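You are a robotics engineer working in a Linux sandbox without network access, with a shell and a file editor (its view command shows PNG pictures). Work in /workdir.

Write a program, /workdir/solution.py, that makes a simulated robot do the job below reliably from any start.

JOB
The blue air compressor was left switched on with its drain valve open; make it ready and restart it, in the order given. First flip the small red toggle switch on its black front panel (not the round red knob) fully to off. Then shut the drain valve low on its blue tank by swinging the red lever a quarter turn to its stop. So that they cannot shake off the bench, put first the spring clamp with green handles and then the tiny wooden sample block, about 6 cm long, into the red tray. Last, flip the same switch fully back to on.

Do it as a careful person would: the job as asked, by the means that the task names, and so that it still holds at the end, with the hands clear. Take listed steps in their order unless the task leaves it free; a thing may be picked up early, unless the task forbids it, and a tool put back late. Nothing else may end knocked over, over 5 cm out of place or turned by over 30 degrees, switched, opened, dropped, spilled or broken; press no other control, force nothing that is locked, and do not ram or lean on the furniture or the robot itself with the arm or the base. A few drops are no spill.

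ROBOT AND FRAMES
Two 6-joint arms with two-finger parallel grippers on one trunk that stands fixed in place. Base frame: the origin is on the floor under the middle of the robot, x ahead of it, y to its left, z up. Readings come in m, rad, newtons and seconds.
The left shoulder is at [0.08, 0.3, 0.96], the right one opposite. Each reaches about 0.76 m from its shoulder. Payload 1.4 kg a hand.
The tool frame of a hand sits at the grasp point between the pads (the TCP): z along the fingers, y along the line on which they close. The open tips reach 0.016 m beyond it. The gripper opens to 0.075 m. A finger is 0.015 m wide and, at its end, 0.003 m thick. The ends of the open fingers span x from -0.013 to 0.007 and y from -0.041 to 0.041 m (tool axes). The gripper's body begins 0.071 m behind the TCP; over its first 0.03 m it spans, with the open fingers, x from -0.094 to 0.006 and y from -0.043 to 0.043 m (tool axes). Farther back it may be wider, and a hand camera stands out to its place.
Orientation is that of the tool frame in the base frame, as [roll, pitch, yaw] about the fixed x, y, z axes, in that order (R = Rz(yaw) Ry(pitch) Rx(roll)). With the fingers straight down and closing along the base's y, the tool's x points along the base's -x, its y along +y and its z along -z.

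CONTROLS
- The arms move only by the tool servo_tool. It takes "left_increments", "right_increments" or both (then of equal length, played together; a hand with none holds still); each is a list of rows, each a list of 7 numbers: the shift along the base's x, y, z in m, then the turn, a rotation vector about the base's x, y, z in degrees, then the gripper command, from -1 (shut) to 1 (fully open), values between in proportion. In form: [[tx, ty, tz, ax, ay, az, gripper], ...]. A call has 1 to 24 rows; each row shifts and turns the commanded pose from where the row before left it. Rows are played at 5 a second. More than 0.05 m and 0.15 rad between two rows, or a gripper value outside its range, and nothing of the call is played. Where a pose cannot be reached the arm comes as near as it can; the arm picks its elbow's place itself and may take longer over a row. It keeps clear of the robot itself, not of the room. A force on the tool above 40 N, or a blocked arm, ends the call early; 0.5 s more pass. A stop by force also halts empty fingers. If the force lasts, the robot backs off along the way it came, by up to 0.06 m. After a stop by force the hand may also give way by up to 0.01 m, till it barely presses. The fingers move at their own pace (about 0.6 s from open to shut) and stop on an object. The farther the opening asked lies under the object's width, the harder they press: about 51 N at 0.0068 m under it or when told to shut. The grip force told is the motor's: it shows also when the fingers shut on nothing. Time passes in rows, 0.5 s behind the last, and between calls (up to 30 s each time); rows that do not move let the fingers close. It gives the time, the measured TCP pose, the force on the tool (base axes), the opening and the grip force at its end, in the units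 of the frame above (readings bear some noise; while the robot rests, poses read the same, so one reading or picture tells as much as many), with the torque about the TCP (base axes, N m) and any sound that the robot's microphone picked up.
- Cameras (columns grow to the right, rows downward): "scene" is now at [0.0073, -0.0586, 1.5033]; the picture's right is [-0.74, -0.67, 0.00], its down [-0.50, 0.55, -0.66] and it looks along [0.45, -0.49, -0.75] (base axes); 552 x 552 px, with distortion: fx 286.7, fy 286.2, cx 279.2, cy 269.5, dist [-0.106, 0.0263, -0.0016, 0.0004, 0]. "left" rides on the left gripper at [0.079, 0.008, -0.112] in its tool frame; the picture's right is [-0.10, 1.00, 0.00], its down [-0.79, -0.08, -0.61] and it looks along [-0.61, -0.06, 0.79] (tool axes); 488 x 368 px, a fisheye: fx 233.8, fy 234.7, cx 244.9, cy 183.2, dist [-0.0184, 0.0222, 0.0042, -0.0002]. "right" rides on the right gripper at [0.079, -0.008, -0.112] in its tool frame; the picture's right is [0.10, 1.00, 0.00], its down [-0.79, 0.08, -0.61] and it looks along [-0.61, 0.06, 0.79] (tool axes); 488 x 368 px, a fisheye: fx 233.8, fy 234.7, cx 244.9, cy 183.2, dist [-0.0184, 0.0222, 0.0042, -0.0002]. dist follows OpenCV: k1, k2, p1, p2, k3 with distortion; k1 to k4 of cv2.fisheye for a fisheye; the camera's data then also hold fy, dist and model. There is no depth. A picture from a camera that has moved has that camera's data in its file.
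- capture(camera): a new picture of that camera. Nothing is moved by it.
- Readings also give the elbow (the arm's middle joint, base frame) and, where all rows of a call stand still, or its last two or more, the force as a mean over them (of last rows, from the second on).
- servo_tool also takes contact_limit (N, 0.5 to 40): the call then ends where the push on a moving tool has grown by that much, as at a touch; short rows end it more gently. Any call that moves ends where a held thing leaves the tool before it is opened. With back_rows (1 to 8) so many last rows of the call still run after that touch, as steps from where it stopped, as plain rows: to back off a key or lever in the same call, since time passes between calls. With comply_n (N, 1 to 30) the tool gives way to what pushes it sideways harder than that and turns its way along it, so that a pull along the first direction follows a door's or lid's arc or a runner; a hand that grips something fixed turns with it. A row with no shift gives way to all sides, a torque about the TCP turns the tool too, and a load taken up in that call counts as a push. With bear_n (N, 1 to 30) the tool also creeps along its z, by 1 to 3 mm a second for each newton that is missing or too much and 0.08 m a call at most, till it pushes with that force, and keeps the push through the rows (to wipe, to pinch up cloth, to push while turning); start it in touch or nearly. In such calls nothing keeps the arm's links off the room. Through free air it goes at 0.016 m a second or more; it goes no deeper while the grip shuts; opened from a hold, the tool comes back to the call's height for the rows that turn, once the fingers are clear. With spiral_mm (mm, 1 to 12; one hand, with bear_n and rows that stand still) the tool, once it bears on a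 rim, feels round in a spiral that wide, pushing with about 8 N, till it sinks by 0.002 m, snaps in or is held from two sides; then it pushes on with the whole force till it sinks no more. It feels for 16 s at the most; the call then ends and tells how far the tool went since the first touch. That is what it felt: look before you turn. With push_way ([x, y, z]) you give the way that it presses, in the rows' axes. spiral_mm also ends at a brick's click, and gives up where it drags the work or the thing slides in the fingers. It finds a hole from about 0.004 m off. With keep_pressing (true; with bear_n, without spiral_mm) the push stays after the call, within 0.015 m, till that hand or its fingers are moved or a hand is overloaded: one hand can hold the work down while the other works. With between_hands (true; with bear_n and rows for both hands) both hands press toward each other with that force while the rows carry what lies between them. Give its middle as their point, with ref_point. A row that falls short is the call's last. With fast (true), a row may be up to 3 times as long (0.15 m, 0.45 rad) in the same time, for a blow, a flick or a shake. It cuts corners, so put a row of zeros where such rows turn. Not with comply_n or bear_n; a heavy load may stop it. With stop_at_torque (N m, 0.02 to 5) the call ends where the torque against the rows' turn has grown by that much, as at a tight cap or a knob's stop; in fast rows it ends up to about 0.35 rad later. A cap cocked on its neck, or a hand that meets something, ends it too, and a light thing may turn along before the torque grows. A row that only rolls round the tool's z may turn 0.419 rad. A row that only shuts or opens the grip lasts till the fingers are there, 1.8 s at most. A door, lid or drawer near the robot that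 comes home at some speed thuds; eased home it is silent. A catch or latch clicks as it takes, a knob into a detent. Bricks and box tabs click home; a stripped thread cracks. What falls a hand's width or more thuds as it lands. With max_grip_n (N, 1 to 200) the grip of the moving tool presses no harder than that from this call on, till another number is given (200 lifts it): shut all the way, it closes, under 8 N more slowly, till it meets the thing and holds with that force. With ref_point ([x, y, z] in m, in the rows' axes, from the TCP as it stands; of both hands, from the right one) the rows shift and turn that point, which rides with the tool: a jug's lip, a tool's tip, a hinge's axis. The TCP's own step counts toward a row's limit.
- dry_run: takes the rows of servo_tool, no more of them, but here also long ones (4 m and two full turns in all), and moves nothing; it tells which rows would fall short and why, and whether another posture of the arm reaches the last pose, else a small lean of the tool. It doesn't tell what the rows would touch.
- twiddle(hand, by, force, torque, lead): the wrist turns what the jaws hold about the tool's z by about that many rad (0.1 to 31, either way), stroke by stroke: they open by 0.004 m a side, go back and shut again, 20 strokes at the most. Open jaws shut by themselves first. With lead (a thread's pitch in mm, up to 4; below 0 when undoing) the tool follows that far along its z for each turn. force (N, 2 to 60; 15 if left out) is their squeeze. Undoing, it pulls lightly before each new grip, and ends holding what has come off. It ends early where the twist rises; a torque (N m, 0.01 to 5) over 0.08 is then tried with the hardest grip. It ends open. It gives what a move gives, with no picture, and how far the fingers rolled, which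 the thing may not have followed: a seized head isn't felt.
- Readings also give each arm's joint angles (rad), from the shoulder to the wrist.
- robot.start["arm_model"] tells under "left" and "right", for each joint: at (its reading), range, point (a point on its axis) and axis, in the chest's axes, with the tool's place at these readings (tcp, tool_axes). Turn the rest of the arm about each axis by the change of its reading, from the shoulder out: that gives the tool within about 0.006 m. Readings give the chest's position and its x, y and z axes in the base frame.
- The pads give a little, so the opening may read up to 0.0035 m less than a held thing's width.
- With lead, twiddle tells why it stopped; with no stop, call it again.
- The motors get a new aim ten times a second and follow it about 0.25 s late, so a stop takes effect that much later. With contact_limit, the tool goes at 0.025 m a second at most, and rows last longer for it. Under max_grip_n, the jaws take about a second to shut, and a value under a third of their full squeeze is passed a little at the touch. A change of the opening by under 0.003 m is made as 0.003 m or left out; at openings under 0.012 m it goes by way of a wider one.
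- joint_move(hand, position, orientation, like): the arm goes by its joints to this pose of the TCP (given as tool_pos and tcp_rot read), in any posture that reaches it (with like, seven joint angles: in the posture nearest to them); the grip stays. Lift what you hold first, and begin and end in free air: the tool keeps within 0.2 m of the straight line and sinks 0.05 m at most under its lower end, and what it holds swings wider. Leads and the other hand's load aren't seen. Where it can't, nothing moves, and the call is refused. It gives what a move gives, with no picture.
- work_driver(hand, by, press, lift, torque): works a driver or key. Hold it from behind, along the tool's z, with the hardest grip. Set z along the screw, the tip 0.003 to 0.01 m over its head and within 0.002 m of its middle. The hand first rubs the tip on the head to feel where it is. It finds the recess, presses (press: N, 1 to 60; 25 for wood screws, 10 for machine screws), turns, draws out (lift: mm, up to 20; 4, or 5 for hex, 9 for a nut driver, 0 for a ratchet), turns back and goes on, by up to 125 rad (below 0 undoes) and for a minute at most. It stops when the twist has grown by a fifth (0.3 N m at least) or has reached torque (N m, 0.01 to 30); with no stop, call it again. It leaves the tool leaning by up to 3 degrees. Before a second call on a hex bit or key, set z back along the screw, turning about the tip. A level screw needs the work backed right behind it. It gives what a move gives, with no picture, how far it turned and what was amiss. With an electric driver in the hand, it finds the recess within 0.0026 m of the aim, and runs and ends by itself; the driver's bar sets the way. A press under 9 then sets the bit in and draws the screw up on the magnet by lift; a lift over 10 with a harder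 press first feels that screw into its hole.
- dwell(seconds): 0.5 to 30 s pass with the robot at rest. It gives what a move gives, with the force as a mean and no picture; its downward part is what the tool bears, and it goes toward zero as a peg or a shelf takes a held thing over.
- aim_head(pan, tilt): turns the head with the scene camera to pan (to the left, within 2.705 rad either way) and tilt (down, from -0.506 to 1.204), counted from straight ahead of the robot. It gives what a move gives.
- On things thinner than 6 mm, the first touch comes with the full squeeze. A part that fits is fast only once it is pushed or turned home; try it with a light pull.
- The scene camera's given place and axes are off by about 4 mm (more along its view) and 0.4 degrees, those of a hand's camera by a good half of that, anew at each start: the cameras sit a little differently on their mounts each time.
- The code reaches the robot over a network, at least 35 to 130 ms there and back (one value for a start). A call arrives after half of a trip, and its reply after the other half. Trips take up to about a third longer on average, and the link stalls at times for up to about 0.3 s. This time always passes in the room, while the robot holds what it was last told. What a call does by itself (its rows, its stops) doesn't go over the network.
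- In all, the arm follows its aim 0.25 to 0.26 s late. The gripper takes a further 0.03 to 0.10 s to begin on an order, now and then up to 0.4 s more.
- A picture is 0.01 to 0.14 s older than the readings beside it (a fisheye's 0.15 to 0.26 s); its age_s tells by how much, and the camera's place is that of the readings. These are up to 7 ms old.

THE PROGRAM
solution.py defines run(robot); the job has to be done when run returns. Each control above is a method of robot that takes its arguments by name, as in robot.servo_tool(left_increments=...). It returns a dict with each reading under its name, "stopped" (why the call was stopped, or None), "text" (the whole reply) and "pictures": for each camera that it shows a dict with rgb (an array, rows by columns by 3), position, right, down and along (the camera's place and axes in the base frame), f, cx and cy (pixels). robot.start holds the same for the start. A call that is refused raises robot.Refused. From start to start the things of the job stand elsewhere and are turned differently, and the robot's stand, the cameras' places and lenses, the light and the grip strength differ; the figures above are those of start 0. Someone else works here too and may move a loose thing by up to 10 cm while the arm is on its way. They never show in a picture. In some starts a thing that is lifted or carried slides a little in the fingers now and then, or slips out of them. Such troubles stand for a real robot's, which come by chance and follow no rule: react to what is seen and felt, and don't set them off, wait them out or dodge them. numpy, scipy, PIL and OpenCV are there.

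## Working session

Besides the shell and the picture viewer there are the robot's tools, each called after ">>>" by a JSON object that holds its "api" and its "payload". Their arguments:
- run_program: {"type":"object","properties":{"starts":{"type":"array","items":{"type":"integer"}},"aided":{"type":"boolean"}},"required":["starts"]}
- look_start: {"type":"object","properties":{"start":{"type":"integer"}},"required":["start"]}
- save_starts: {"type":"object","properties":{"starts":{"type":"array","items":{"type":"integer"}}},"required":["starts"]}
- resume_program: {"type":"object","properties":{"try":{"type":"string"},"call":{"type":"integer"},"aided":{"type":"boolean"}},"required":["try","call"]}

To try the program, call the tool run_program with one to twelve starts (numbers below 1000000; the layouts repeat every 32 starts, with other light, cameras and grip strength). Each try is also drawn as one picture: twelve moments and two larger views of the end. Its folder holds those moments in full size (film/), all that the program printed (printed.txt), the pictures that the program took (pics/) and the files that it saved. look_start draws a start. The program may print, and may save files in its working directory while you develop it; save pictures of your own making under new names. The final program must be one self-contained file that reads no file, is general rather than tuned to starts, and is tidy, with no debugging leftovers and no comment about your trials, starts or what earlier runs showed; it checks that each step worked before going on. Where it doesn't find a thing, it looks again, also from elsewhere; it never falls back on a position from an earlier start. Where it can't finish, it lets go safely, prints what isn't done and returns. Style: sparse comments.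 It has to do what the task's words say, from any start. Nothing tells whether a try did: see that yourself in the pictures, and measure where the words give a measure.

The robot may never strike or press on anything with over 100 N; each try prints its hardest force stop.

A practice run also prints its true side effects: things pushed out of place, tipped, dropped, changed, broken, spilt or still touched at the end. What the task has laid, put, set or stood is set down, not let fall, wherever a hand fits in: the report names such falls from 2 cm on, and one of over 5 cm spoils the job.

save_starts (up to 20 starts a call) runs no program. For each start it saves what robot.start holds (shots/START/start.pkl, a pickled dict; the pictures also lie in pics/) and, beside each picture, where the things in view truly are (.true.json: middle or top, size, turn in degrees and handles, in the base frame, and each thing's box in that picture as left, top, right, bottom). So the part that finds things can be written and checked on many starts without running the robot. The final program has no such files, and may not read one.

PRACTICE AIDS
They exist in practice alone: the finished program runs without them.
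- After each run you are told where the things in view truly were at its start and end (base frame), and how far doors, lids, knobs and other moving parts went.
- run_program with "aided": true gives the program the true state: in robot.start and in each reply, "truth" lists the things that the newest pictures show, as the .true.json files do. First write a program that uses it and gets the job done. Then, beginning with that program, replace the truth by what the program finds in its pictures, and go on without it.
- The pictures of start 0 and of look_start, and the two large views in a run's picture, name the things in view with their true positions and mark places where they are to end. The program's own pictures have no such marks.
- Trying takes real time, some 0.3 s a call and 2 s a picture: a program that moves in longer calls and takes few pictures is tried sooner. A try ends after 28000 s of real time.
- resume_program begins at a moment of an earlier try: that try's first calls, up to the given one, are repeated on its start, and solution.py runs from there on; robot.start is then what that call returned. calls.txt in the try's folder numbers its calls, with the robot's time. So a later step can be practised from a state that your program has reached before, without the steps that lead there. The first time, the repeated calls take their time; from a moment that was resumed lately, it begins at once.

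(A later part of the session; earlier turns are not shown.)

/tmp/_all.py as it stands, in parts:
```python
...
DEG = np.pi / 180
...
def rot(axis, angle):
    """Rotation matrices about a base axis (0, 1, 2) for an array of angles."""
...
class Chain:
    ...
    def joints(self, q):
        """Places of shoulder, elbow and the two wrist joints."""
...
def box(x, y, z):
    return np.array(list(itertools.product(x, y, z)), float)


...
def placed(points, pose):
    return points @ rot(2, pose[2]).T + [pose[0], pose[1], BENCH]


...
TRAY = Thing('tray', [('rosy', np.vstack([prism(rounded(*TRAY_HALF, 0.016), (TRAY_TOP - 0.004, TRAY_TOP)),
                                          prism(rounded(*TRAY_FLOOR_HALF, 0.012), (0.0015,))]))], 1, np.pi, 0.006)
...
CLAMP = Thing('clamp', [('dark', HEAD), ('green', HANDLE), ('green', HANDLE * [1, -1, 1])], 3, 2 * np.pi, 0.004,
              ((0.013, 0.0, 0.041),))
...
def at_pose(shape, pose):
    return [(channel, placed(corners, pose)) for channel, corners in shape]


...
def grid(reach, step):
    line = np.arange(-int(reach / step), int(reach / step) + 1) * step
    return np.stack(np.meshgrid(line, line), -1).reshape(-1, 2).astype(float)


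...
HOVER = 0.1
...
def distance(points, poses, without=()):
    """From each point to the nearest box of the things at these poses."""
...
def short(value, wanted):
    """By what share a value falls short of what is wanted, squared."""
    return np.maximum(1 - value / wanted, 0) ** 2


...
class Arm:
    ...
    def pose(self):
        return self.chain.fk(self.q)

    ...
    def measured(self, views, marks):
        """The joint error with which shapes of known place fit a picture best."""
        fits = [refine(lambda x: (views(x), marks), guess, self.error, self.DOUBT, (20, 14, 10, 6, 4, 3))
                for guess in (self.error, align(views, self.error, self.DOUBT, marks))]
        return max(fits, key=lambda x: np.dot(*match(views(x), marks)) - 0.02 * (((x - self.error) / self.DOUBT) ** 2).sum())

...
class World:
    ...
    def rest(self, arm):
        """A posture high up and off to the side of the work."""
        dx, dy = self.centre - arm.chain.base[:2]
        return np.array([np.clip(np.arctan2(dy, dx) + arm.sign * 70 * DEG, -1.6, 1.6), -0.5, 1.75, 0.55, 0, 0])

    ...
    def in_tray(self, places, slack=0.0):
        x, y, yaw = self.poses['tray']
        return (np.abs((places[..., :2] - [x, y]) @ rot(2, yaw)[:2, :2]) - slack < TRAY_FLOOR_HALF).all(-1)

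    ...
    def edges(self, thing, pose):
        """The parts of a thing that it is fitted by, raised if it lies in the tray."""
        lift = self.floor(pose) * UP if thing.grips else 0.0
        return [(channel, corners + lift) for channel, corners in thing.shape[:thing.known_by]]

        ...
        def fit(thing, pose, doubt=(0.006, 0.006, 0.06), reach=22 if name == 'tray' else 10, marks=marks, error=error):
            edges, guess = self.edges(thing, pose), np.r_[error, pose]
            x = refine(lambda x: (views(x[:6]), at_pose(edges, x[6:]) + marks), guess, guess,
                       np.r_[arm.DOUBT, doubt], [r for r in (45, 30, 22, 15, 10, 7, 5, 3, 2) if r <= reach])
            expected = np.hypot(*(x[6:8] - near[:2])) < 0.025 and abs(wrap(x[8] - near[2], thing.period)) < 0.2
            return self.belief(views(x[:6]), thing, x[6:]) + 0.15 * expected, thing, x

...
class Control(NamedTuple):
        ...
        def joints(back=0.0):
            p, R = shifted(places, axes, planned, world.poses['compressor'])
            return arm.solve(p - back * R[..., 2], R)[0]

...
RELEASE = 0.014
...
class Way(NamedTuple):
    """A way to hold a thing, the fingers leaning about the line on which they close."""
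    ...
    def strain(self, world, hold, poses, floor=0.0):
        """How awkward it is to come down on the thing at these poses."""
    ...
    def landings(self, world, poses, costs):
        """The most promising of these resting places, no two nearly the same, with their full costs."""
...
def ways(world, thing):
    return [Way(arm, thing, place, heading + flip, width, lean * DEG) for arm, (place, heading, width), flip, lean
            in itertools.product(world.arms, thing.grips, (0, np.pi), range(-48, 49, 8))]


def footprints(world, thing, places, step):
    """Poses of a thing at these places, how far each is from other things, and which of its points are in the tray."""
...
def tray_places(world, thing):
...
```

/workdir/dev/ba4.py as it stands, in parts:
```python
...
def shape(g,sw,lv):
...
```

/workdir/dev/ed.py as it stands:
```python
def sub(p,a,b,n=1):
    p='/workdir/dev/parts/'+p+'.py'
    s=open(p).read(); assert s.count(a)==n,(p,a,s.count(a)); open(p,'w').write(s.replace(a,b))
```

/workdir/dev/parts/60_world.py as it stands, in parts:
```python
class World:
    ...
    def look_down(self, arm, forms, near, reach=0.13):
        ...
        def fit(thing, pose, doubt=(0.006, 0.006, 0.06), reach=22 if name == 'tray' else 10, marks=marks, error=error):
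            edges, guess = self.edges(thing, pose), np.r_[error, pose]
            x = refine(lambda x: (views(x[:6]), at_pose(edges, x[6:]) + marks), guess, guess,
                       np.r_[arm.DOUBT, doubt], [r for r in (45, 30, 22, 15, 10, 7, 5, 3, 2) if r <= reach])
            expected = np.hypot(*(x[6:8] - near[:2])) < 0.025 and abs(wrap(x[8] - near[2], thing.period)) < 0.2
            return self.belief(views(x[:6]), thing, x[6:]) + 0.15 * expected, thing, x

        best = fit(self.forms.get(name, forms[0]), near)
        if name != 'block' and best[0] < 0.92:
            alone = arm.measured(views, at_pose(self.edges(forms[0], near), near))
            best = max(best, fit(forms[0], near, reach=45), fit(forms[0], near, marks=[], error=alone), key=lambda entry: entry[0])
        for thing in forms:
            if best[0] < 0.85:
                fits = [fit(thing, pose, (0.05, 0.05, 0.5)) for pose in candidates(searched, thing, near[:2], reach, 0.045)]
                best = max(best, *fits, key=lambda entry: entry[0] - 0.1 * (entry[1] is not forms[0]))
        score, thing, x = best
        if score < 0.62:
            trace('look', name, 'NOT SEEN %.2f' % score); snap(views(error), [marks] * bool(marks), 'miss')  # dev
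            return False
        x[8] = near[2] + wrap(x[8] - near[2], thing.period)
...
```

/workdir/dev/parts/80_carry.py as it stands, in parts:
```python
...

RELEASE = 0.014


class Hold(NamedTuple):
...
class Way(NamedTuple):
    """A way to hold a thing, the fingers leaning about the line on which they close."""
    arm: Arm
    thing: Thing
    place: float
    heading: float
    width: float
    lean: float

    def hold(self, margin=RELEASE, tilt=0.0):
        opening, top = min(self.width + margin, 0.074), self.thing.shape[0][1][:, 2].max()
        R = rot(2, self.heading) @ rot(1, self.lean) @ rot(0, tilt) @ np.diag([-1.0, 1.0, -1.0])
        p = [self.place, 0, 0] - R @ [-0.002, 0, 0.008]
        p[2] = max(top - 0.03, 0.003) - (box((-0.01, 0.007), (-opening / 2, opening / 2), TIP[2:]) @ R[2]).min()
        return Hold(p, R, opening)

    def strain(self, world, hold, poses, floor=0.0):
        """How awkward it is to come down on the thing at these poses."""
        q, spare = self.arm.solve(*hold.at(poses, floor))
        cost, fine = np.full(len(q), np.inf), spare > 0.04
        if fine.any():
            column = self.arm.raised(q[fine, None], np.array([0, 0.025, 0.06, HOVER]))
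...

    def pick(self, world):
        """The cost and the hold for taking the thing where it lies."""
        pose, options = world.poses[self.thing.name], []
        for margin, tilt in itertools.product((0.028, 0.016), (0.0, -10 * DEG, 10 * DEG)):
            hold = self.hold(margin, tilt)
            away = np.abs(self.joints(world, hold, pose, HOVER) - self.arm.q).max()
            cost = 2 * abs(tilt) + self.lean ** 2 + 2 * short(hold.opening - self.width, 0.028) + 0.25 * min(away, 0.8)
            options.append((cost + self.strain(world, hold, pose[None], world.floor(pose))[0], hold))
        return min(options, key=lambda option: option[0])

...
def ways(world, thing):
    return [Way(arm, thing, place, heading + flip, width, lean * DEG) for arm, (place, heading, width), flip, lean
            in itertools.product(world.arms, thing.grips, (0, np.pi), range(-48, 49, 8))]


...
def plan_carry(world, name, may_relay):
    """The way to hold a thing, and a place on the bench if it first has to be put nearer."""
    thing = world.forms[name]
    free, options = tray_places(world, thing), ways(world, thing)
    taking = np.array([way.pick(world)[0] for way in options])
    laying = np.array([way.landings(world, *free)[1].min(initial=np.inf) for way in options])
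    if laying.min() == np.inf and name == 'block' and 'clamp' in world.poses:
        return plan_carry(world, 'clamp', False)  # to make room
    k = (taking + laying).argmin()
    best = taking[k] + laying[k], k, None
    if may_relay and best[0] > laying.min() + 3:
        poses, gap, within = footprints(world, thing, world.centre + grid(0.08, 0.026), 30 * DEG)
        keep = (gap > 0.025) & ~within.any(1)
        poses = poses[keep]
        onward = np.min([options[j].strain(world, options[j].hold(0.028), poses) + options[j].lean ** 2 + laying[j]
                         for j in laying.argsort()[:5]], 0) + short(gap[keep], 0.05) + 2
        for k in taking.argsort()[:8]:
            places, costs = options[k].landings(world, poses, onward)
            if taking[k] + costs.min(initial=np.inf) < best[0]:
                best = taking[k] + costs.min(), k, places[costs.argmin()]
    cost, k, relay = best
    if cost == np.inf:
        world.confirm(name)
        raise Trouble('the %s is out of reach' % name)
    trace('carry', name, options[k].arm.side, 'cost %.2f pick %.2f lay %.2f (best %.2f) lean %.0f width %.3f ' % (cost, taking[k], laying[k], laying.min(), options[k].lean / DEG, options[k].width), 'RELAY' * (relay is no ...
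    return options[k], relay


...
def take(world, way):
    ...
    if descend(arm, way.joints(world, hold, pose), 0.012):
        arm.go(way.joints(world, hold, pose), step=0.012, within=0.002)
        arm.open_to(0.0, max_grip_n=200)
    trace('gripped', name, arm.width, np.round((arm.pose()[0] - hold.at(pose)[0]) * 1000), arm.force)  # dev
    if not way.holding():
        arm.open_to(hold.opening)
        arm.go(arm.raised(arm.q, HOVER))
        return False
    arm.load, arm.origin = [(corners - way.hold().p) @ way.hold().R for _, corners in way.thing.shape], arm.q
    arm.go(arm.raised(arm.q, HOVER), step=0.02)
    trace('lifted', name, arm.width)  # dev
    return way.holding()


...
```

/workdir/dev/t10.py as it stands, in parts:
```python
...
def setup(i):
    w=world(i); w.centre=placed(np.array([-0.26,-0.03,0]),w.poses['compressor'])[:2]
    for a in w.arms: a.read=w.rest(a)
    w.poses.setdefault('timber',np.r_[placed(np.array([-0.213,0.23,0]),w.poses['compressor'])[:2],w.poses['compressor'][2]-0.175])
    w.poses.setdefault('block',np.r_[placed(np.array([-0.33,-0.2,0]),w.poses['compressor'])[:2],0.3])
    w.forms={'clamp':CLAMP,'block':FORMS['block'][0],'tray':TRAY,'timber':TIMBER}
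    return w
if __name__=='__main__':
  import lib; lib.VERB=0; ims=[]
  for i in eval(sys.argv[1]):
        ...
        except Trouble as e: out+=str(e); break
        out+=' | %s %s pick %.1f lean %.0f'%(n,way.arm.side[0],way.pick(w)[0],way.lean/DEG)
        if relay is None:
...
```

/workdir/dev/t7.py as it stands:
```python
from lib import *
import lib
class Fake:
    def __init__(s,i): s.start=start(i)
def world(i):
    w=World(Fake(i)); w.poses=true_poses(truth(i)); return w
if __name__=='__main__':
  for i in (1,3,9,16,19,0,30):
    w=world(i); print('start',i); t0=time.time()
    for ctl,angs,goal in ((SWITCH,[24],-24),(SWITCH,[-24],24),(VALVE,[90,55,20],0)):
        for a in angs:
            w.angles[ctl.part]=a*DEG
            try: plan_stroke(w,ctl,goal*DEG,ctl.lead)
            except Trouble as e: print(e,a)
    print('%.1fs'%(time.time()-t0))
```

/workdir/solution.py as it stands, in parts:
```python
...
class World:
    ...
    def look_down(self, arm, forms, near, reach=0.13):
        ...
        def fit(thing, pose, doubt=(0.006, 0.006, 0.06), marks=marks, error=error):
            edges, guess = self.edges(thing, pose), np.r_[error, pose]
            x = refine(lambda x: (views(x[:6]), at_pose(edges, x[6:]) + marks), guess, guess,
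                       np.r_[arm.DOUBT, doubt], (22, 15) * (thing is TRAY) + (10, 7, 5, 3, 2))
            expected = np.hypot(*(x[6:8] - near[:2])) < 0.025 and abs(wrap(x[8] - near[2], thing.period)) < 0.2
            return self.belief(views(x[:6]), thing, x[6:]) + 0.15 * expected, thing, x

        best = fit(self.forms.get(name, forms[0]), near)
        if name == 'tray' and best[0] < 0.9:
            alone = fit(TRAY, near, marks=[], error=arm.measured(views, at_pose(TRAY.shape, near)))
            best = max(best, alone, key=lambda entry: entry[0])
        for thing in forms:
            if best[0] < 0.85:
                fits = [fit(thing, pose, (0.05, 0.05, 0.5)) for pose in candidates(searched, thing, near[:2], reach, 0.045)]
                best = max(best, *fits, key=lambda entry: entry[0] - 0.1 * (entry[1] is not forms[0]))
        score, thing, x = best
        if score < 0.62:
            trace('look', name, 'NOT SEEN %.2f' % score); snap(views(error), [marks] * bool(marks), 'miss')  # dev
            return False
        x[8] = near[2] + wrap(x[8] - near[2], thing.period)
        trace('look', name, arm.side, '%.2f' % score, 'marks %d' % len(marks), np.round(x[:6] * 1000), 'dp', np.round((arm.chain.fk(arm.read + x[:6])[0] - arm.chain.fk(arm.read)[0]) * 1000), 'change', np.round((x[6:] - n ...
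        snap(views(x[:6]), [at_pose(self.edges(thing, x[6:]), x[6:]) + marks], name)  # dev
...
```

```bash
cd /workdir/dev && python - <<'E'
from ed import sub
sub('60_world','''        if name != 'block' and best[0] < 0.92:
            alone = arm.measured(views, at_pose(self.edges(forms[0], near), near))
            best = max(best, fit(forms[0], near, reach=45), fit(forms[0], near, marks=[], error=alone), key=lambda entry: entry[0])
''','''        if name == 'tray' and best[0] < 0.9:
            alone = fit(TRAY, near, marks=[], error=arm.measured(views, at_pose(TRAY.shape, near)))
            best = max(best, alone, key=lambda entry: entry[0])
        if name == 'clamp' and best[0] < 1:
            best = max(best, fit(CLAMP, near, reach=45), key=lambda entry: entry[0])
''')
sub('80_carry','''    """A way to hold a thing, the fingers leaning about the line on which they close."""''',
 '''    """A way to hold a thing, the fingers leaning about the line on which they close. It is set down with a sideways tilt."""''')
sub('80_carry','''    lean: float

    def hold(self, margin=RELEASE, tilt=0.0):
        opening, top = min(self.width + margin, 0.074), self.thing.shape[0][1][:, 2].max()
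        R = rot(2, self.heading) @ rot(1, self.lean) @ rot(0, tilt) @ np.diag([-1.0, 1.0, -1.0])
''','''    lean: float
    tilt: float

    def hold(self, margin=RELEASE, tilt=None):
        opening, top = min(self.width + margin, 0.074), self.thing.shape[0][1][:, 2].max()
        R = rot(2, self.heading) @ rot(0, self.tilt if tilt is None else tilt) @ rot(1, self.lean) @ np.diag([-1.0, 1.0, -1.0])
''')
sub('80_carry','''        for margin, tilt in itertools.product((0.028, 0.016), (0.0, -10 * DEG, 10 * DEG)):
            hold = self.hold(margin, tilt)
            away = np.abs(self.joints(world, hold, pose, HOVER) - self.arm.q).max()
            cost = 2 * abs(tilt) + self.lean ** 2 + 2 * short(hold.opening - self.width, 0.028) + 0.25 * min(away, 0.8)
''','''        for margin, tilt in itertools.product((0.028, 0.016), [tilt for tilt in TILTS if tilt * self.tilt >= 0]):
            hold = self.hold(margin, tilt)
            away = np.abs(self.joints(world, hold, pose, HOVER) - self.arm.q).max()
            cost = 3 * abs(tilt) + self.dislike() + 2 * short(hold.opening - self.width, 0.028) + 0.25 * min(away, 0.8)
''')
sub('80_carry','''    def pick(self, world):
''','''    def dislike(self):
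        """Upright fingers are best, and a camera low over the bench sees little."""
        hold = self.hold()
        return self.lean ** 2 + 3 * abs(self.tilt) + 6 * short((hold.p + hold.R @ self.arm.camera.p)[2], 0.09)

    def pick(self, world):
''')
sub('80_carry','''    return [Way(arm, thing, place, heading + flip, width, lean * DEG) for arm, (place, heading, width), flip, lean
            in itertools.product(world.arms, thing.grips, (0, np.pi), range(-48, 49, 8))]
''','''    options = itertools.product(world.arms, thing.grips, (0, np.pi), range(-48, 49, 8), TILTS if thing is CLAMP else TILTS[:1])
    return [Way(arm, thing, place, heading + flip, width, lean * DEG, tilt)
            for arm, (place, heading, width), flip, lean, tilt in options]
''')
sub('80_carry','''RELEASE = 0.014
''','''RELEASE = 0.014
TILTS = (0.0, -11 * DEG, 11 * DEG)
''')
sub('80_carry','''        onward = np.min([options[j].strain(world, options[j].hold(0.028), poses) + options[j].lean ** 2 + laying[j]
                         for j in laying.argsort()[:5]], 0) + short(gap[keep], 0.05) + 2
''','''        rest = laying + [way.dislike() for way in options]
        onward = np.min([options[j].strain(world, options[j].hold(0.028, 0.0), poses) + rest[j]
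                         for j in rest.argsort()[:8]], 0) + short(gap[keep], 0.05) + 2
''')
sub('80_carry','''    arm.load, arm.origin = [(corners - way.hold().p) @ way.hold().R for _, corners in way.thing.shape], arm.q
''','''    arm.load, arm.origin = [(corners - hold.p) @ hold.R for _, corners in way.thing.shape], arm.q
''')
sub('80_carry',"lean %.0f width %.3f ' % (cost, taking[k], laying[k], laying.min(), options[k].lean / DEG, options[k].width)","lean %.0f tilt %.0f width %.3f ' % (cost, taking[k], laying[k], laying.min(), options[k].lean / DEG, options[k].tilt / DEG, options[k].width)")
E
sed -i "s/out+=' | %s %s pick %.1f lean %.0f'%(n,way.arm.side\[0\],way.pick(w)\[0\],way.lean\/DEG)/out+=' | %s %s pick %.1f lean %.0f\/%.0f'%(n[0],way.arm.side[0],way.pick(w)[0],way.lean\/DEG,way.tilt\/DEG)/" t10.py
export OMP_NUM_THREADS=1; (python t10.py "list(range(0,32,2))" > /tmp/p0 2>&1 &  python t10.py "list(range(1,32,2))" > /tmp/p1 2>&1; wait); sort -n /tmp/p0 /tmp/p1
```

```text
0  | c r pick 0.3 lean 8/0 gap 20 f 12 r 23 | b r pick 0.2 lean 8/0 gap 20 f 12 r 31 look 0.29 12.2s
1  | c l pick 1.2 lean -32/11 gap 30 f 34 r 34 | b l pick 0.7 lean -16/0 gap 14 f 11 r 27 look 0.59 8.6s
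2  | c r pick 1.9 lean -32/-11 gap 23 f 29 r 28 | b r pick 1.2 lean -8/0 gap 21 f 16 r 33 look 0.41 9.6s
3  | c r pick 1.8 lean -32/11 gap 22 f 11 r 23 | b r pick 0.8 lean -24/0 gap 24 f 16 r 25 look 0.41 9.5s
4  | c l pick 1.9 lean -40/11 gap 23 f 28 r 26 | b l pick 0.9 lean -24/0 gap 21 f 7 r 22 look 0.47 10.0s
5  | c l pick 0.8 lean 8/-11 gap 30 f 17 r 14 | b l pick 1.5 lean -32/0 RELAY | b l pick 0.7 lean -16/0 gap 14 f 11 r 27 look 0.59 9.7s
6  | c l pick 1.2 lean -32/11 gap 21 f 29 r 12 | b r pick 2.5 lean -8/0 gap 21 f 19 r 33 look 0.40 11.9s
7  | c l pick 0.8 lean 0/-11 gap 25 f 20 r 25 | b l pick 0.4 lean -24/0 gap 18 f 6 r 23 look 0.35 7.6s
8  | c l pick 0.2 lean -8/0 RELAY | c r pick 0.9 lean -16/-11 gap 21 f 32 r 40 | b r pick 0.7 lean -8/0 gap 21 f 20 r 33 look 0.41 13.5s
9  | c r pick 1.0 lean -24/-11 gap 22 f 15 r 32 | b r pick 0.2 lean -8/0 gap 20 f 11 r 29 look 0.29 9.7s
10  | c r pick 0.2 lean -8/0 gap 23 f 21 r 36 | b r pick 1.1 lean -32/0 RELAY | b r pick 0.6 lean 0/0 gap 21 f 16 r 41 look 0.33 12.4s
11  | c l pick 1.9 lean -40/11 gap 14 f 20 r 12 | b r pick 0.8 lean -24/0 gap 21 f 15 r 23 look 0.59 8.7s
12  | c l pick 0.9 lean -24/-11 gap 20 f 10 r 29 | b l pick 0.5 lean -24/0 gap 19 f 15 r 25 look 0.35 6.8s
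13  | c r pick 1.5 lean -24/11 gap 20 f 16 r 23 | b r pick 3.0 lean -24/0 gap 19 f 13 r 22 look 0.29 10.0s
14  | c r pick 2.8 lean -40/11 gap 13 f 11 r 7 | b r pick 0.3 lean -16/0 gap 14 f 15 r 28 look 0.41 9.1s
15  | c r pick 1.5 lean -32/-11 gap 21 f 29 r 17 | b r pick 0.7 lean -8/0 gap 21 f 19 r 33 look 0.41 9.5s
16  | c r pick 0.3 lean -16/0 gap 23 f 21 r 34 | b r pick 0.7 lean -16/0 gap 21 f 13 r 27 look 0.13 11.3s
17  | c l pick 0.8 lean 0/11 gap 20 f 13 r 41 | b l pick 0.7 lean -32/0 gap 28 f 16 r 20 look 0.29 9.2s
18  | c r pick 1.2 lean -32/0 gap 21 f 21 r 11 | b r pick 0.7 lean -8/0 gap 21 f 20 r 33 look 0.26 12.1s
19  | c r pick 1.2 lean -32/0 gap 21 f 21 r 11 | b r pick 0.7 lean -16/0 gap 21 f 13 r 27 look 0.26 11.7s
20  | c r pick 1.2 lean -32/11 gap 20 f 6 r 14 | b r pick 0.7 lean -32/0 gap 19 f 15 r 13 look 0.59 8.7s
21  | c l pick 0.2 lean -8/0 RELAY | c r pick 0.3 lean -16/0 gap 23 f 21 r 34 | b r pick 0.9 lean 0/0 gap 21 f 10 r 39 look 0.26 17.6s
22  | c l pick 0.2 lean 0/0 RELAY | c r pick 1.0 lean -24/11 gap 20 f 10 r 29 | b r pick 0.4 lean -24/0 gap 19 f 15 r 25 look 0.41 14.6s
23  | c r pick 1.5 lean -24/-11 gap 22 f 15 r 32 | b r pick 0.2 lean -8/0 gap 20 f 11 r 29 look 0.26 10.1s
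24  | c r pick 1.0 lean -24/11 gap 20 f 16 r 23 | b r pick 0.9 lean -16/0 gap 21 f 13 r 27 look 0.28 10.6s
25  | c l pick 0.3 lean -16/0 RELAY | c r pick 1.0 lean -24/-11 gap 23 f 31 r 34 | b r pick 0.7 lean -8/0 gap 21 f 16 r 33 look 0.41 15.0s
26  | c l pick 0.8 lean 0/-11 gap 23 f 9 r 25 | b l pick 0.7 lean -16/0 gap 14 f 6 r 26 look 0.59 7.6s
27  | c l pick 0.6 lean 32/0 RELAY | c r pick 0.9 lean -16/-11 gap 20 f 13 r 40 | b r pick 0.4 lean -24/0 gap 19 f 15 r 25 look 0.29 14.7s
28  | c l pick 0.4 lean -24/0 RELAY | c r pick 1.0 lean -24/-11 gap 20 f 16 r 23 | b r pick 0.4 lean -24/0 gap 19 f 15 r 25 look 0.41 14.1s
29  | c l pick 1.6 lean 24/-11 gap 30 f 33 r 25 | b r pick 1.4 lean -24/0 gap 14 f 7 r 22 look 0.59 8.6s
30  | c l pick 0.4 lean -24/0 RELAY | c r pick 1.0 lean -24/11 gap 20 f 16 r 23 | b r pick 0.9 lean -16/0 gap 21 f 13 r 27 look 0.41 13.8s
31  | c l pick 0.5 lean -24/0 RELAY | c r pick 1.0 lean -24/-11 gap 20 f 13 r 19 | b r pick 1.4 lean -32/0 gap 24 f 16 r 17 look 0.32 13.3s
```

```bash
cd /workdir/dev && sed -i 's/import lib; lib.VERB=0; ims/import lib; lib.VERB=len(sys.argv)>2; ims/' t10.py; export OMP_NUM_THREADS=1; (python t10.py "[14,6,18,4]" v > /tmp/p0 2>&1 &  python t10.py "[11,20,5,29]" v > /tmp/p1 2>&1; wait); cat /tmp/p0 /tmp/p1; python - <<'E'
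import cv2,numpy as np
cv2.imwrite('/tmp/a.png',np.vstack([cv2.imread('/tmp/m30.png'),cv2.imread('/tmp/m31.png')]))
E
```

```text
carry clamp right cost 8.05 pick 2.79 lay 5.26 (best 0.67) lean -40 tilt 11 width 0.041  
carry block right cost 1.34 pick 0.28 lay 1.06 (best 1.06) lean -16 tilt 0 width 0.029  
14  | c r pick 2.8 lean -40/11 gap 13 f 11 r 7 | b r pick 0.3 lean -16/0 gap 14 f 15 r 28 look 0.41 9.1s
carry clamp left cost 4.73 pick 1.20 lay 3.54 (best 2.51) lean -32 tilt 11 width 0.041  
carry block right cost 2.56 pick 2.55 lay 0.01 (best 0.01) lean -8 tilt 0 width 0.059  
6  | c l pick 1.2 lean -32/11 gap 21 f 29 r 12 | b r pick 2.5 lean -8/0 gap 21 f 19 r 33 look 0.40 10.9s
carry clamp right cost 2.97 pick 1.19 lay 1.78 (best 0.71) lean -32 tilt 0 width 0.041  
carry block right cost 0.71 pick 0.70 lay 0.01 (best 0.01) lean -8 tilt 0 width 0.059  
18  | c r pick 1.2 lean -32/0 gap 21 f 21 r 11 | b r pick 0.7 lean -8/0 gap 21 f 20 r 33 look 0.26 11.6s
carry clamp left cost 4.68 pick 1.93 lay 2.75 (best 2.57) lean -40 tilt 11 width 0.041  
carry block left cost 1.87 pick 0.94 lay 0.93 (best 0.93) lean -24 tilt 0 width 0.059  
4  | c l pick 1.9 lean -40/11 gap 23 f 28 r 26 | b l pick 0.9 lean -24/0 gap 21 f 7 r 22 look 0.47 8.4s
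carry clamp left cost 5.17 pick 1.88 lay 3.29 (best 2.67) lean -40 tilt 11 width 0.041  
carry block right cost 0.92 pick 0.81 lay 0.12 (best 0.12) lean -24 tilt 0 width 0.059  
11  | c l pick 1.9 lean -40/11 gap 14 f 20 r 12 | b r pick 0.8 lean -24/0 gap 21 f 15 r 23 look 0.59 8.8s
carry clamp right cost 5.84 pick 1.24 lay 4.60 (best 3.07) lean -32 tilt 11 width 0.041  
carry block right cost 1.91 pick 0.72 lay 1.18 (best 0.95) lean -32 tilt 0 width 0.029  
20  | c r pick 1.2 lean -32/11 gap 20 f 6 r 14 | b r pick 0.7 lean -32/0 gap 19 f 15 r 13 look 0.59 8.9s
carry clamp left cost 6.71 pick 0.80 lay 5.91 (best 3.84) lean 8 tilt -11 width 0.041  
carry block left cost 5.19 pick 1.47 lay inf (best 1.65) lean -32 tilt 0 width 0.029  RELAY
carry block left cost 2.35 pick 0.71 lay 1.65 (best 1.65) lean -16 tilt 0 width 0.059  
5  | c l pick 0.8 lean 8/-11 gap 30 f 17 r 14 | b l pick 1.5 lean -32/0 RELAY | b l pick 0.7 lean -16/0 gap 14 f 11 r 27 look 0.59 8.0s
carry clamp left cost 5.89 pick 1.59 lay 4.30 (best 2.67) lean 24 tilt -11 width 0.041  
carry block right cost 3.43 pick 1.38 lay 2.05 (best 2.05) lean -24 tilt 0 width 0.059  
29  | c l pick 1.6 lean 24/-11 gap 30 f 33 r 25 | b r pick 1.4 lean -24/0 gap 14 f 7 r 22 look 0.59 8.1s
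```

View /tmp/a.png

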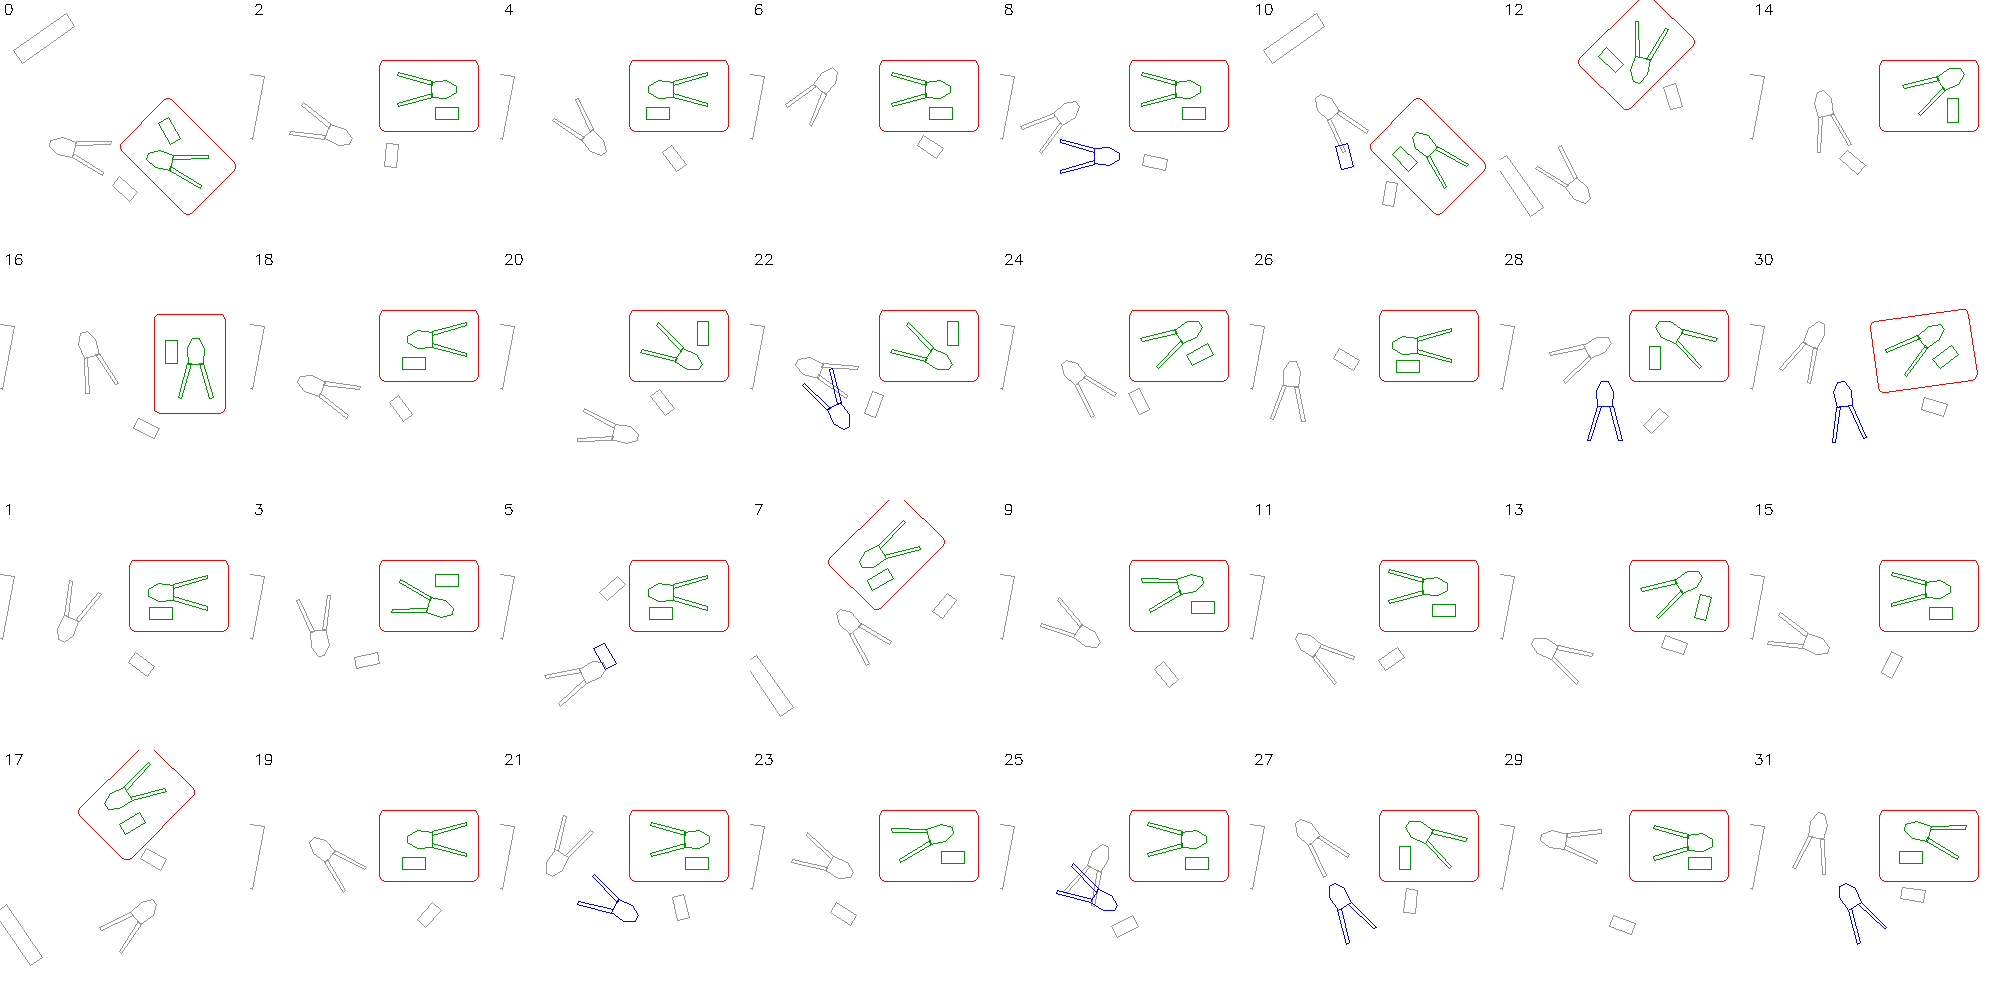

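```bash
cd /workdir/dev && python - <<'E'
from ed import sub
sub('80_carry','''            cost[fine] += 3 * short(fingers, 0.015) + 3 * short(rest, 0.028) + short(height, 0.04) + short(spare[fine], 0.25)
''','''            cost[fine] += 3 * short(fingers, 0.015) + 3 * short(rest, 0.028) + 8 * short(rest, 0.017)
            cost[fine] += short(height, 0.04) + short(spare[fine], 0.25)
''')
sub('80_carry','world.centre + grid(0.08, 0.026), 30 * DEG)','world.centre + grid(0.08, 0.02), 20 * DEG)')
sub('80_carry','for j in rest.argsort()[:8]]','for j in rest.argsort()[:12]]')
sub('80_carry','for k in taking.argsort()[:8]:','for k in taking.argsort()[:12]:')
E
export OMP_NUM_THREADS=1; (python t10.py "[14,6,18,4]" v > /tmp/p0 2>&1 &  python t10.py "[11,20,5,29]" v > /tmp/p1 2>&1; wait); cat /tmp/p0 /tmp/p1
```

```text
carry clamp right cost 8.76 pick 2.36 lay 6.40 (best 0.67) lean -40 tilt 0 width 0.041  
carry block right cost 1.06 pick 0.38 lay 0.69 (best 0.69) lean -24 tilt 0 width 0.029  
14  | c r pick 2.4 lean -40/0 gap 12 f 7 r 12 | b r pick 0.4 lean -24/0 gap 19 f 10 r 22 look 0.41 9.0s
carry clamp left cost 5.48 pick 1.20 lay 4.29 (best 2.52) lean -32 tilt 11 width 0.041  
carry block right cost 2.56 pick 2.55 lay 0.01 (best 0.01) lean -8 tilt 0 width 0.059  
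6  | c l pick 1.2 lean -32/11 gap 14 f 22 r 15 | b r pick 2.5 lean -8/0 gap 21 f 19 r 33 look 0.40 11.7s
carry clamp left cost 3.09 pick 0.20 lay inf (best 0.71) lean 0 tilt 0 width 0.041  RELAY
carry clamp right cost 1.09 pick 0.38 lay 0.72 (best 0.71) lean -24 tilt 0 width 0.041  
carry block right cost 0.71 pick 0.70 lay 0.01 (best 0.01) lean -8 tilt 0 width 0.059  
18  | c l pick 0.2 lean 0/0 RELAY | c r pick 0.4 lean -24/0 gap 23 f 21 r 31 | b r pick 0.7 lean -8/0 gap 21 f 19 r 33 look 0.26 19.3s
carry clamp left cost 4.68 pick 1.93 lay 2.75 (best 2.57) lean -40 tilt 11 width 0.041  
carry block left cost 1.87 pick 0.94 lay 0.93 (best 0.93) lean -24 tilt 0 width 0.059  
4  | c l pick 1.9 lean -40/11 gap 23 f 28 r 26 | b l pick 0.9 lean -24/0 gap 21 f 7 r 22 look 0.47 9.1s
carry clamp left cost 5.54 pick 0.80 lay 4.74 (best 2.67) lean 8 tilt -11 width 0.041  
carry block left cost 2.68 pick 1.03 lay 1.65 (best 1.65) lean -16 tilt 0 width 0.059  
11  | c l pick 0.8 lean 8/-11 gap 30 f 17 r 14 | b l pick 1.0 lean -16/0 gap 14 f 11 r 27 look 0.59 7.9s
carry clamp left cost 6.03 pick 0.95 lay 5.08 (best 3.08) lean 24 tilt -11 width 0.041  
carry block right cost 3.65 pick 1.60 lay 2.05 (best 2.05) lean -24 tilt 0 width 0.059  
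20  | c l pick 1.0 lean 24/-11 gap 30 f 33 r 25 | b r pick 1.6 lean -24/0 gap 14 f 7 r 22 look 0.59 8.4s
carry clamp left cost 6.71 pick 1.19 lay 5.52 (best 3.85) lean 24 tilt -11 width 0.041  
carry block left cost 5.73 pick 1.47 lay inf (best 2.05) lean -32 tilt 0 width 0.029  RELAY
carry block right cost 2.86 pick 0.81 lay 2.05 (best 2.05) lean -24 tilt 0 width 0.059  
5  | c l pick 1.2 lean 24/-11 gap 30 f 33 r 25 | b l pick 1.5 lean -32/0 RELAY | b r pick 0.8 lean -24/0 gap 14 f 7 r 22 look 0.59 9.5s
carry clamp left cost 5.89 pick 1.59 lay 4.30 (best 2.67) lean 24 tilt -11 width 0.041  
carry block right cost 3.43 pick 1.38 lay 2.05 (best 2.05) lean -24 tilt 0 width 0.059  
29  | c l pick 1.6 lean 24/-11 gap 30 f 33 r 25 | b r pick 1.4 lean -24/0 gap 14 f 7 r 22 look 0.59 9.1s
```

```bash
cd /workdir/dev && cat > t42.py <<'E'
from t10 import *
lib.VERB=0
w=setup(14); thing=CLAMP; print(w.poses, w.centre)
free, options = tray_places(w, thing), ways(w, thing)
taking = np.array([way.pick(w)[0] for way in options])
laying = np.array([way.landings(w, *free)[1].min(initial=np.inf) for way in options])
poses, gap, within = footprints(w, thing, w.centre + grid(0.12, 0.02), 20 * DEG)
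keep = (gap > 0.025) & ~within.any(1); poses=poses[keep]; print(len(poses))
rest = laying + [way.dislike() for way in options]
for j in rest.argsort()[:45]:
    o=options[j]; c=o.strain(w,o.hold(0.028,0.0),poses); print(o.arm.side[0],o.heading>0,int(o.lean/DEG),int(o.tilt/DEG),'%.1f'%rest[j],np.isfinite(c).sum(),'%.1f'%c.min(),poses[c.argmin()]-[*w.centre,0])
E
python t42.py
```

```text
{'compressor': array([ 0.745,  0.07 , -0.   ]), 'tray': array([ 0.558, -0.145,  1.571]), 'block': array([ 0.392,  0.046, -2.286]), 'timber': array([ 0.53 ,  0.3  , -0.175]), 'clamp': array([0.509, 0.112, 0.244])} [0.485 0.04 ]
747
r True 0 -11 1.3 9 0.0 [-0.12 -0.12  1.92]
r False -24 -11 1.5 32 0.0 [-0.12  -0.12   1.571]
r False -24 11 1.5 32 0.0 [-0.12  -0.12   1.571]
r False -16 11 1.5 29 0.0 [-0.12  -0.12   1.571]
r True -8 -11 1.7 9 0.0 [-0.12  -0.12   5.411]
r False -8 11 1.7 27 0.0 [-0.12  -0.12   1.571]
r True -16 -11 1.9 10 0.0 [-0.12  -0.12   5.411]
r True 8 -11 1.9 9 0.0 [-0.12 -0.12  1.92]
r False 0 11 2.1 28 0.0 [-0.12  -0.12   1.571]
r True 16 -11 2.4 11 0.0 [-0.12 -0.12  1.92]
r True 16 11 2.5 11 0.0 [-0.12 -0.12  1.92]
r False -16 -11 2.5 29 0.0 [-0.12  -0.12   1.571]
r True -24 -11 2.6 24 0.0 [-0.1   -0.12   4.712]
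r True -24 11 2.8 24 0.0 [-0.1   -0.12   4.712]
r True 24 -11 3.1 12 0.0 [-0.12  -0.12   5.411]
r True -16 0 3.2 10 0.0 [-0.12  -0.12   5.411]
r True -32 -11 3.3 55 0.0 [-0.1   -0.12   4.712]
r True -32 11 3.4 55 0.0 [-0.1   -0.12   4.712]
r False 8 11 3.6 21 0.0 [-0.12 -0.12  1.92]
r True -8 0 3.8 9 0.0 [-0.12  -0.12   5.411]
r True 24 11 3.8 12 0.0 [-0.12  -0.12   5.411]
r True -24 0 3.9 24 0.0 [-0.1   -0.12   4.712]
r True 0 11 4.1 9 0.0 [-0.12 -0.12  1.92]
r True -40 -11 4.2 101 0.0 [-0.12   0.08   3.665]
r True -8 11 4.3 9 0.0 [-0.12  -0.12   5.411]
r True 8 11 4.4 9 0.0 [-0.12 -0.12  1.92]
r False -8 -11 4.5 27 0.0 [-0.12  -0.12   1.571]
r True 24 0 4.6 12 0.0 [-0.12  -0.12   5.411]
r False -32 11 4.8 41 0.0 [-0.12  -0.12   1.571]
r True -16 11 4.9 10 0.0 [-0.12  -0.12   5.411]
r False -24 0 5.0 32 0.0 [-0.12  -0.12   1.571]
r True -40 11 5.1 101 0.0 [-0.12   0.08   3.665]
r False -32 -11 5.1 41 0.0 [-0.12  -0.12   1.571]
r False -16 0 5.2 29 0.0 [-0.12  -0.12   1.571]
r True 8 0 5.2 9 0.0 [-0.12 -0.12  1.92]
r True 0 0 5.2 9 0.0 [-0.12 -0.12  1.92]
r True -32 0 5.3 55 0.0 [-0.1   -0.12   4.712]
r True 32 0 5.4 16 0.0 [-0.12  -0.12   5.411]
r False 0 -11 5.4 28 0.0 [-0.12  -0.12   1.571]
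r True 32 -11 5.4 16 0.0 [-0.12  -0.12   5.411]
r True 32 11 5.6 16 0.0 [-0.12  -0.12   5.411]
r True 16 0 5.7 11 0.0 [-0.12 -0.12  1.92]
r False 0 0 5.7 28 0.0 [-0.12  -0.12   1.571]
r False 8 0 5.9 21 0.0 [-0.12 -0.12  1.92]
r True -40 0 6.0 101 0.0 [-0.12   0.08   3.665]
```

```bash
cd /workdir/dev && python - <<'E'
from ed import sub
sub('80_carry','''    """Poses of a thing at these places, how far each is from other things, and which of its points are in the tray."""''','''    """Poses of a thing at these places, how far each is from other things, and the points that it covers."""''')
sub('80_carry','''    return poses, distance(points, world.poses, [thing.name]).min(1), world.in_tray(points)
''','''    return poses, distance(points, world.poses, [thing.name]).min(1), points
''')
sub('80_carry','''    poses, gap, within = footprints(world, thing, grid(0.1, 0.0075) @ rot(2, tray[2])[:2, :2].T + tray[:2], 15 * DEG)
    keep = within.all(1) & (gap > 0.003)
''','''    poses, gap, points = footprints(world, thing, grid(0.1, 0.0075) @ rot(2, tray[2])[:2, :2].T + tray[:2], 15 * DEG)
    keep = world.in_tray(points).all(1) & (gap > 0.003)
''')
sub('80_carry','''        poses, gap, within = footprints(world, thing, world.centre + grid(0.08, 0.02), 20 * DEG)
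        keep = (gap > 0.025) & ~within.any(1)
''','''        area = placed(box(np.arange(-0.36, -0.17, 0.02), np.arange(-0.17, 0.08, 0.024), (0,)), world.poses['compressor'])
        poses, gap, points = footprints(world, thing, area[:, :2], 20 * DEG)
        keep = (gap > 0.025) & ~world.in_tray(points).any(1) & (world.from_edge(points).min(1) > 0.03)
''')
sub('60_world','''        x, y, yaw = self.poses['compressor']
        if (pose[:2] - [x, y]) @ [np.cos(yaw), np.sin(yaw)] < self.edge:
            return 0.0
''','''        if self.from_edge(pose) < 0:
            return 0.0
''')
sub('60_world','''    def floor(self, pose):
''','''    def from_edge(self, places):
        x, y, yaw = self.poses['compressor']
        return (places[..., :2] - [x, y]) @ [np.cos(yaw), np.sin(yaw)] - self.edge

    def floor(self, pose):
''')
E
sed -i "s/^    w=world(i); w.centre=/    w=world(i); w.edge=-0.435; w.centre=/" t10.py
export OMP_NUM_THREADS=1; (python t10.py "list(range(0,32,2))" > /tmp/p0 2>&1 &  python t10.py "list(range(1,32,2))" > /tmp/p1 2>&1; wait); sort -n /tmp/p0 /tmp/p1 | sed 's/look.*//'; python - <<'E'
import cv2,numpy as np
cv2.imwrite('/tmp/a.png',np.vstack([cv2.imread('/tmp/m30.png'),cv2.imread('/tmp/m31.png')]))
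E
```

```text
0  | c r pick 0.3 lean 8/0 gap 20 f 12 r 23 | b r pick 0.2 lean 8/0 gap 20 f 12 r 31 
1  | c l pick 1.2 lean -32/11 gap 30 f 34 r 34 | b l pick 0.7 lean -16/0 gap 14 f 11 r 27 
2  | c r pick 1.9 lean -32/-11 gap 23 f 29 r 28 | b r pick 1.2 lean -8/0 gap 21 f 16 r 33 
3  | c r pick 1.8 lean -32/11 gap 22 f 11 r 23 | b r pick 0.8 lean -24/0 gap 24 f 16 r 25 
4  | c l pick 1.9 lean -40/11 gap 23 f 28 r 26 | b l pick 0.9 lean -24/0 gap 21 f 7 r 22 
5  | c l pick 1.2 lean 24/-11 gap 30 f 33 r 25 | b l pick 1.5 lean -32/0 RELAY | b r pick 0.8 lean -24/0 gap 14 f 7 r 22 
6  | c l pick 1.2 lean -32/11 gap 14 f 22 r 15 | b r pick 2.5 lean -8/0 gap 21 f 19 r 33 
7  | c l pick 0.8 lean 0/-11 gap 25 f 20 r 25 | b l pick 0.4 lean -24/0 gap 18 f 6 r 23 
8  | c l pick 0.2 lean -8/0 RELAY | c r pick 0.9 lean -16/-11 gap 21 f 32 r 40 | b r pick 0.7 lean -8/0 gap 21 f 20 r 33 
9  | c r pick 1.0 lean -24/-11 gap 22 f 15 r 32 | b r pick 0.2 lean -8/0 gap 20 f 11 r 29 
10  | c r pick 0.2 lean -8/0 gap 23 f 21 r 36 | b r pick 1.1 lean -32/0 RELAY | b r pick 0.6 lean 0/0 gap 21 f 16 r 41 
11  | c l pick 0.8 lean 8/-11 gap 30 f 17 r 14 | b l pick 1.0 lean -16/0 gap 14 f 11 r 27 
12  | c l pick 0.9 lean -24/-11 gap 20 f 10 r 29 | b l pick 0.5 lean -24/0 gap 19 f 15 r 25 
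13  | c r pick 1.5 lean -24/11 gap 20 f 16 r 23 | b r pick 3.0 lean -24/0 gap 19 f 13 r 22 
14  | c l pick 0.4 lean -24/0 RELAY | c r pick 0.8 lean 0/-11 gap 21 f 18 r 28 | b r pick 0.2 lean -8/0 gap 18 f 13 r 30 
15  | c r pick 1.5 lean -32/-11 gap 21 f 29 r 17 | b r pick 0.7 lean -8/0 gap 21 f 19 r 33 
16  | c r pick 0.3 lean -16/0 gap 23 f 21 r 34 | b r pick 0.7 lean -16/0 gap 21 f 13 r 27 
17  | c l pick 0.8 lean 0/11 gap 20 f 13 r 41 | b l pick 0.7 lean -32/0 gap 28 f 16 r 20 
18  | c l pick 0.2 lean 0/0 RELAY | c r pick 0.4 lean -24/0 gap 23 f 21 r 31 | b r pick 0.7 lean -8/0 gap 21 f 19 r 33 
19  | c l pick 0.2 lean 0/0 RELAY | c r pick 0.3 lean -16/0 gap 23 f 21 r 34 | b r pick 0.7 lean -16/0 gap 21 f 13 r 27 
20  | c l pick 1.0 lean 24/-11 gap 30 f 33 r 25 | b r pick 1.6 lean -24/0 gap 14 f 7 r 22 
21  | c l pick 0.2 lean -8/0 RELAY | c r pick 0.3 lean -16/0 gap 23 f 21 r 34 | b r pick 0.9 lean 0/0 gap 21 f 10 r 39 
22  | c l pick 0.2 lean 0/0 RELAY | c r pick 1.0 lean -24/11 gap 20 f 10 r 29 | b r pick 0.4 lean -24/0 gap 19 f 15 r 25 
23  | c r pick 1.5 lean -24/-11 gap 22 f 15 r 32 | b r pick 0.2 lean -8/0 gap 20 f 11 r 29 
24  | c r pick 1.0 lean -24/11 gap 20 f 16 r 23 | b r pick 0.9 lean -16/0 gap 21 f 13 r 27 
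25  | c l pick 0.3 lean -16/0 RELAY | c r pick 1.0 lean -24/-11 gap 23 f 31 r 31 | b r pick 0.7 lean -8/0 gap 21 f 13 r 33 
26  | c l pick 0.8 lean 0/-11 gap 23 f 9 r 25 | b l pick 0.7 lean -16/0 gap 14 f 6 r 26 
27  | c l pick 0.6 lean 32/0 RELAY | c r pick 0.9 lean -16/-11 gap 20 f 13 r 40 | b r pick 0.4 lean -24/0 gap 19 f 15 r 25 
28  | c l pick 0.4 lean -24/0 RELAY | c r pick 0.9 lean -16/-11 gap 23 f 32 r 38 | b r pick 0.7 lean -8/0 gap 21 f 8 r 33 
29  | c l pick 1.6 lean 24/-11 gap 30 f 33 r 25 | b r pick 1.4 lean -24/0 gap 14 f 7 r 22 
30  | c l pick 0.4 lean -24/0 RELAY | c r pick 1.0 lean -24/11 gap 20 f 16 r 23 | b r pick 0.9 lean -16/0 gap 21 f 13 r 27 
31  | c l pick 0.5 lean -24/0 RELAY | c r pick 1.0 lean -24/-11 gap 20 f 13 r 19 | b r pick 1.4 lean -32/0 gap 24 f 16 r 17 
```

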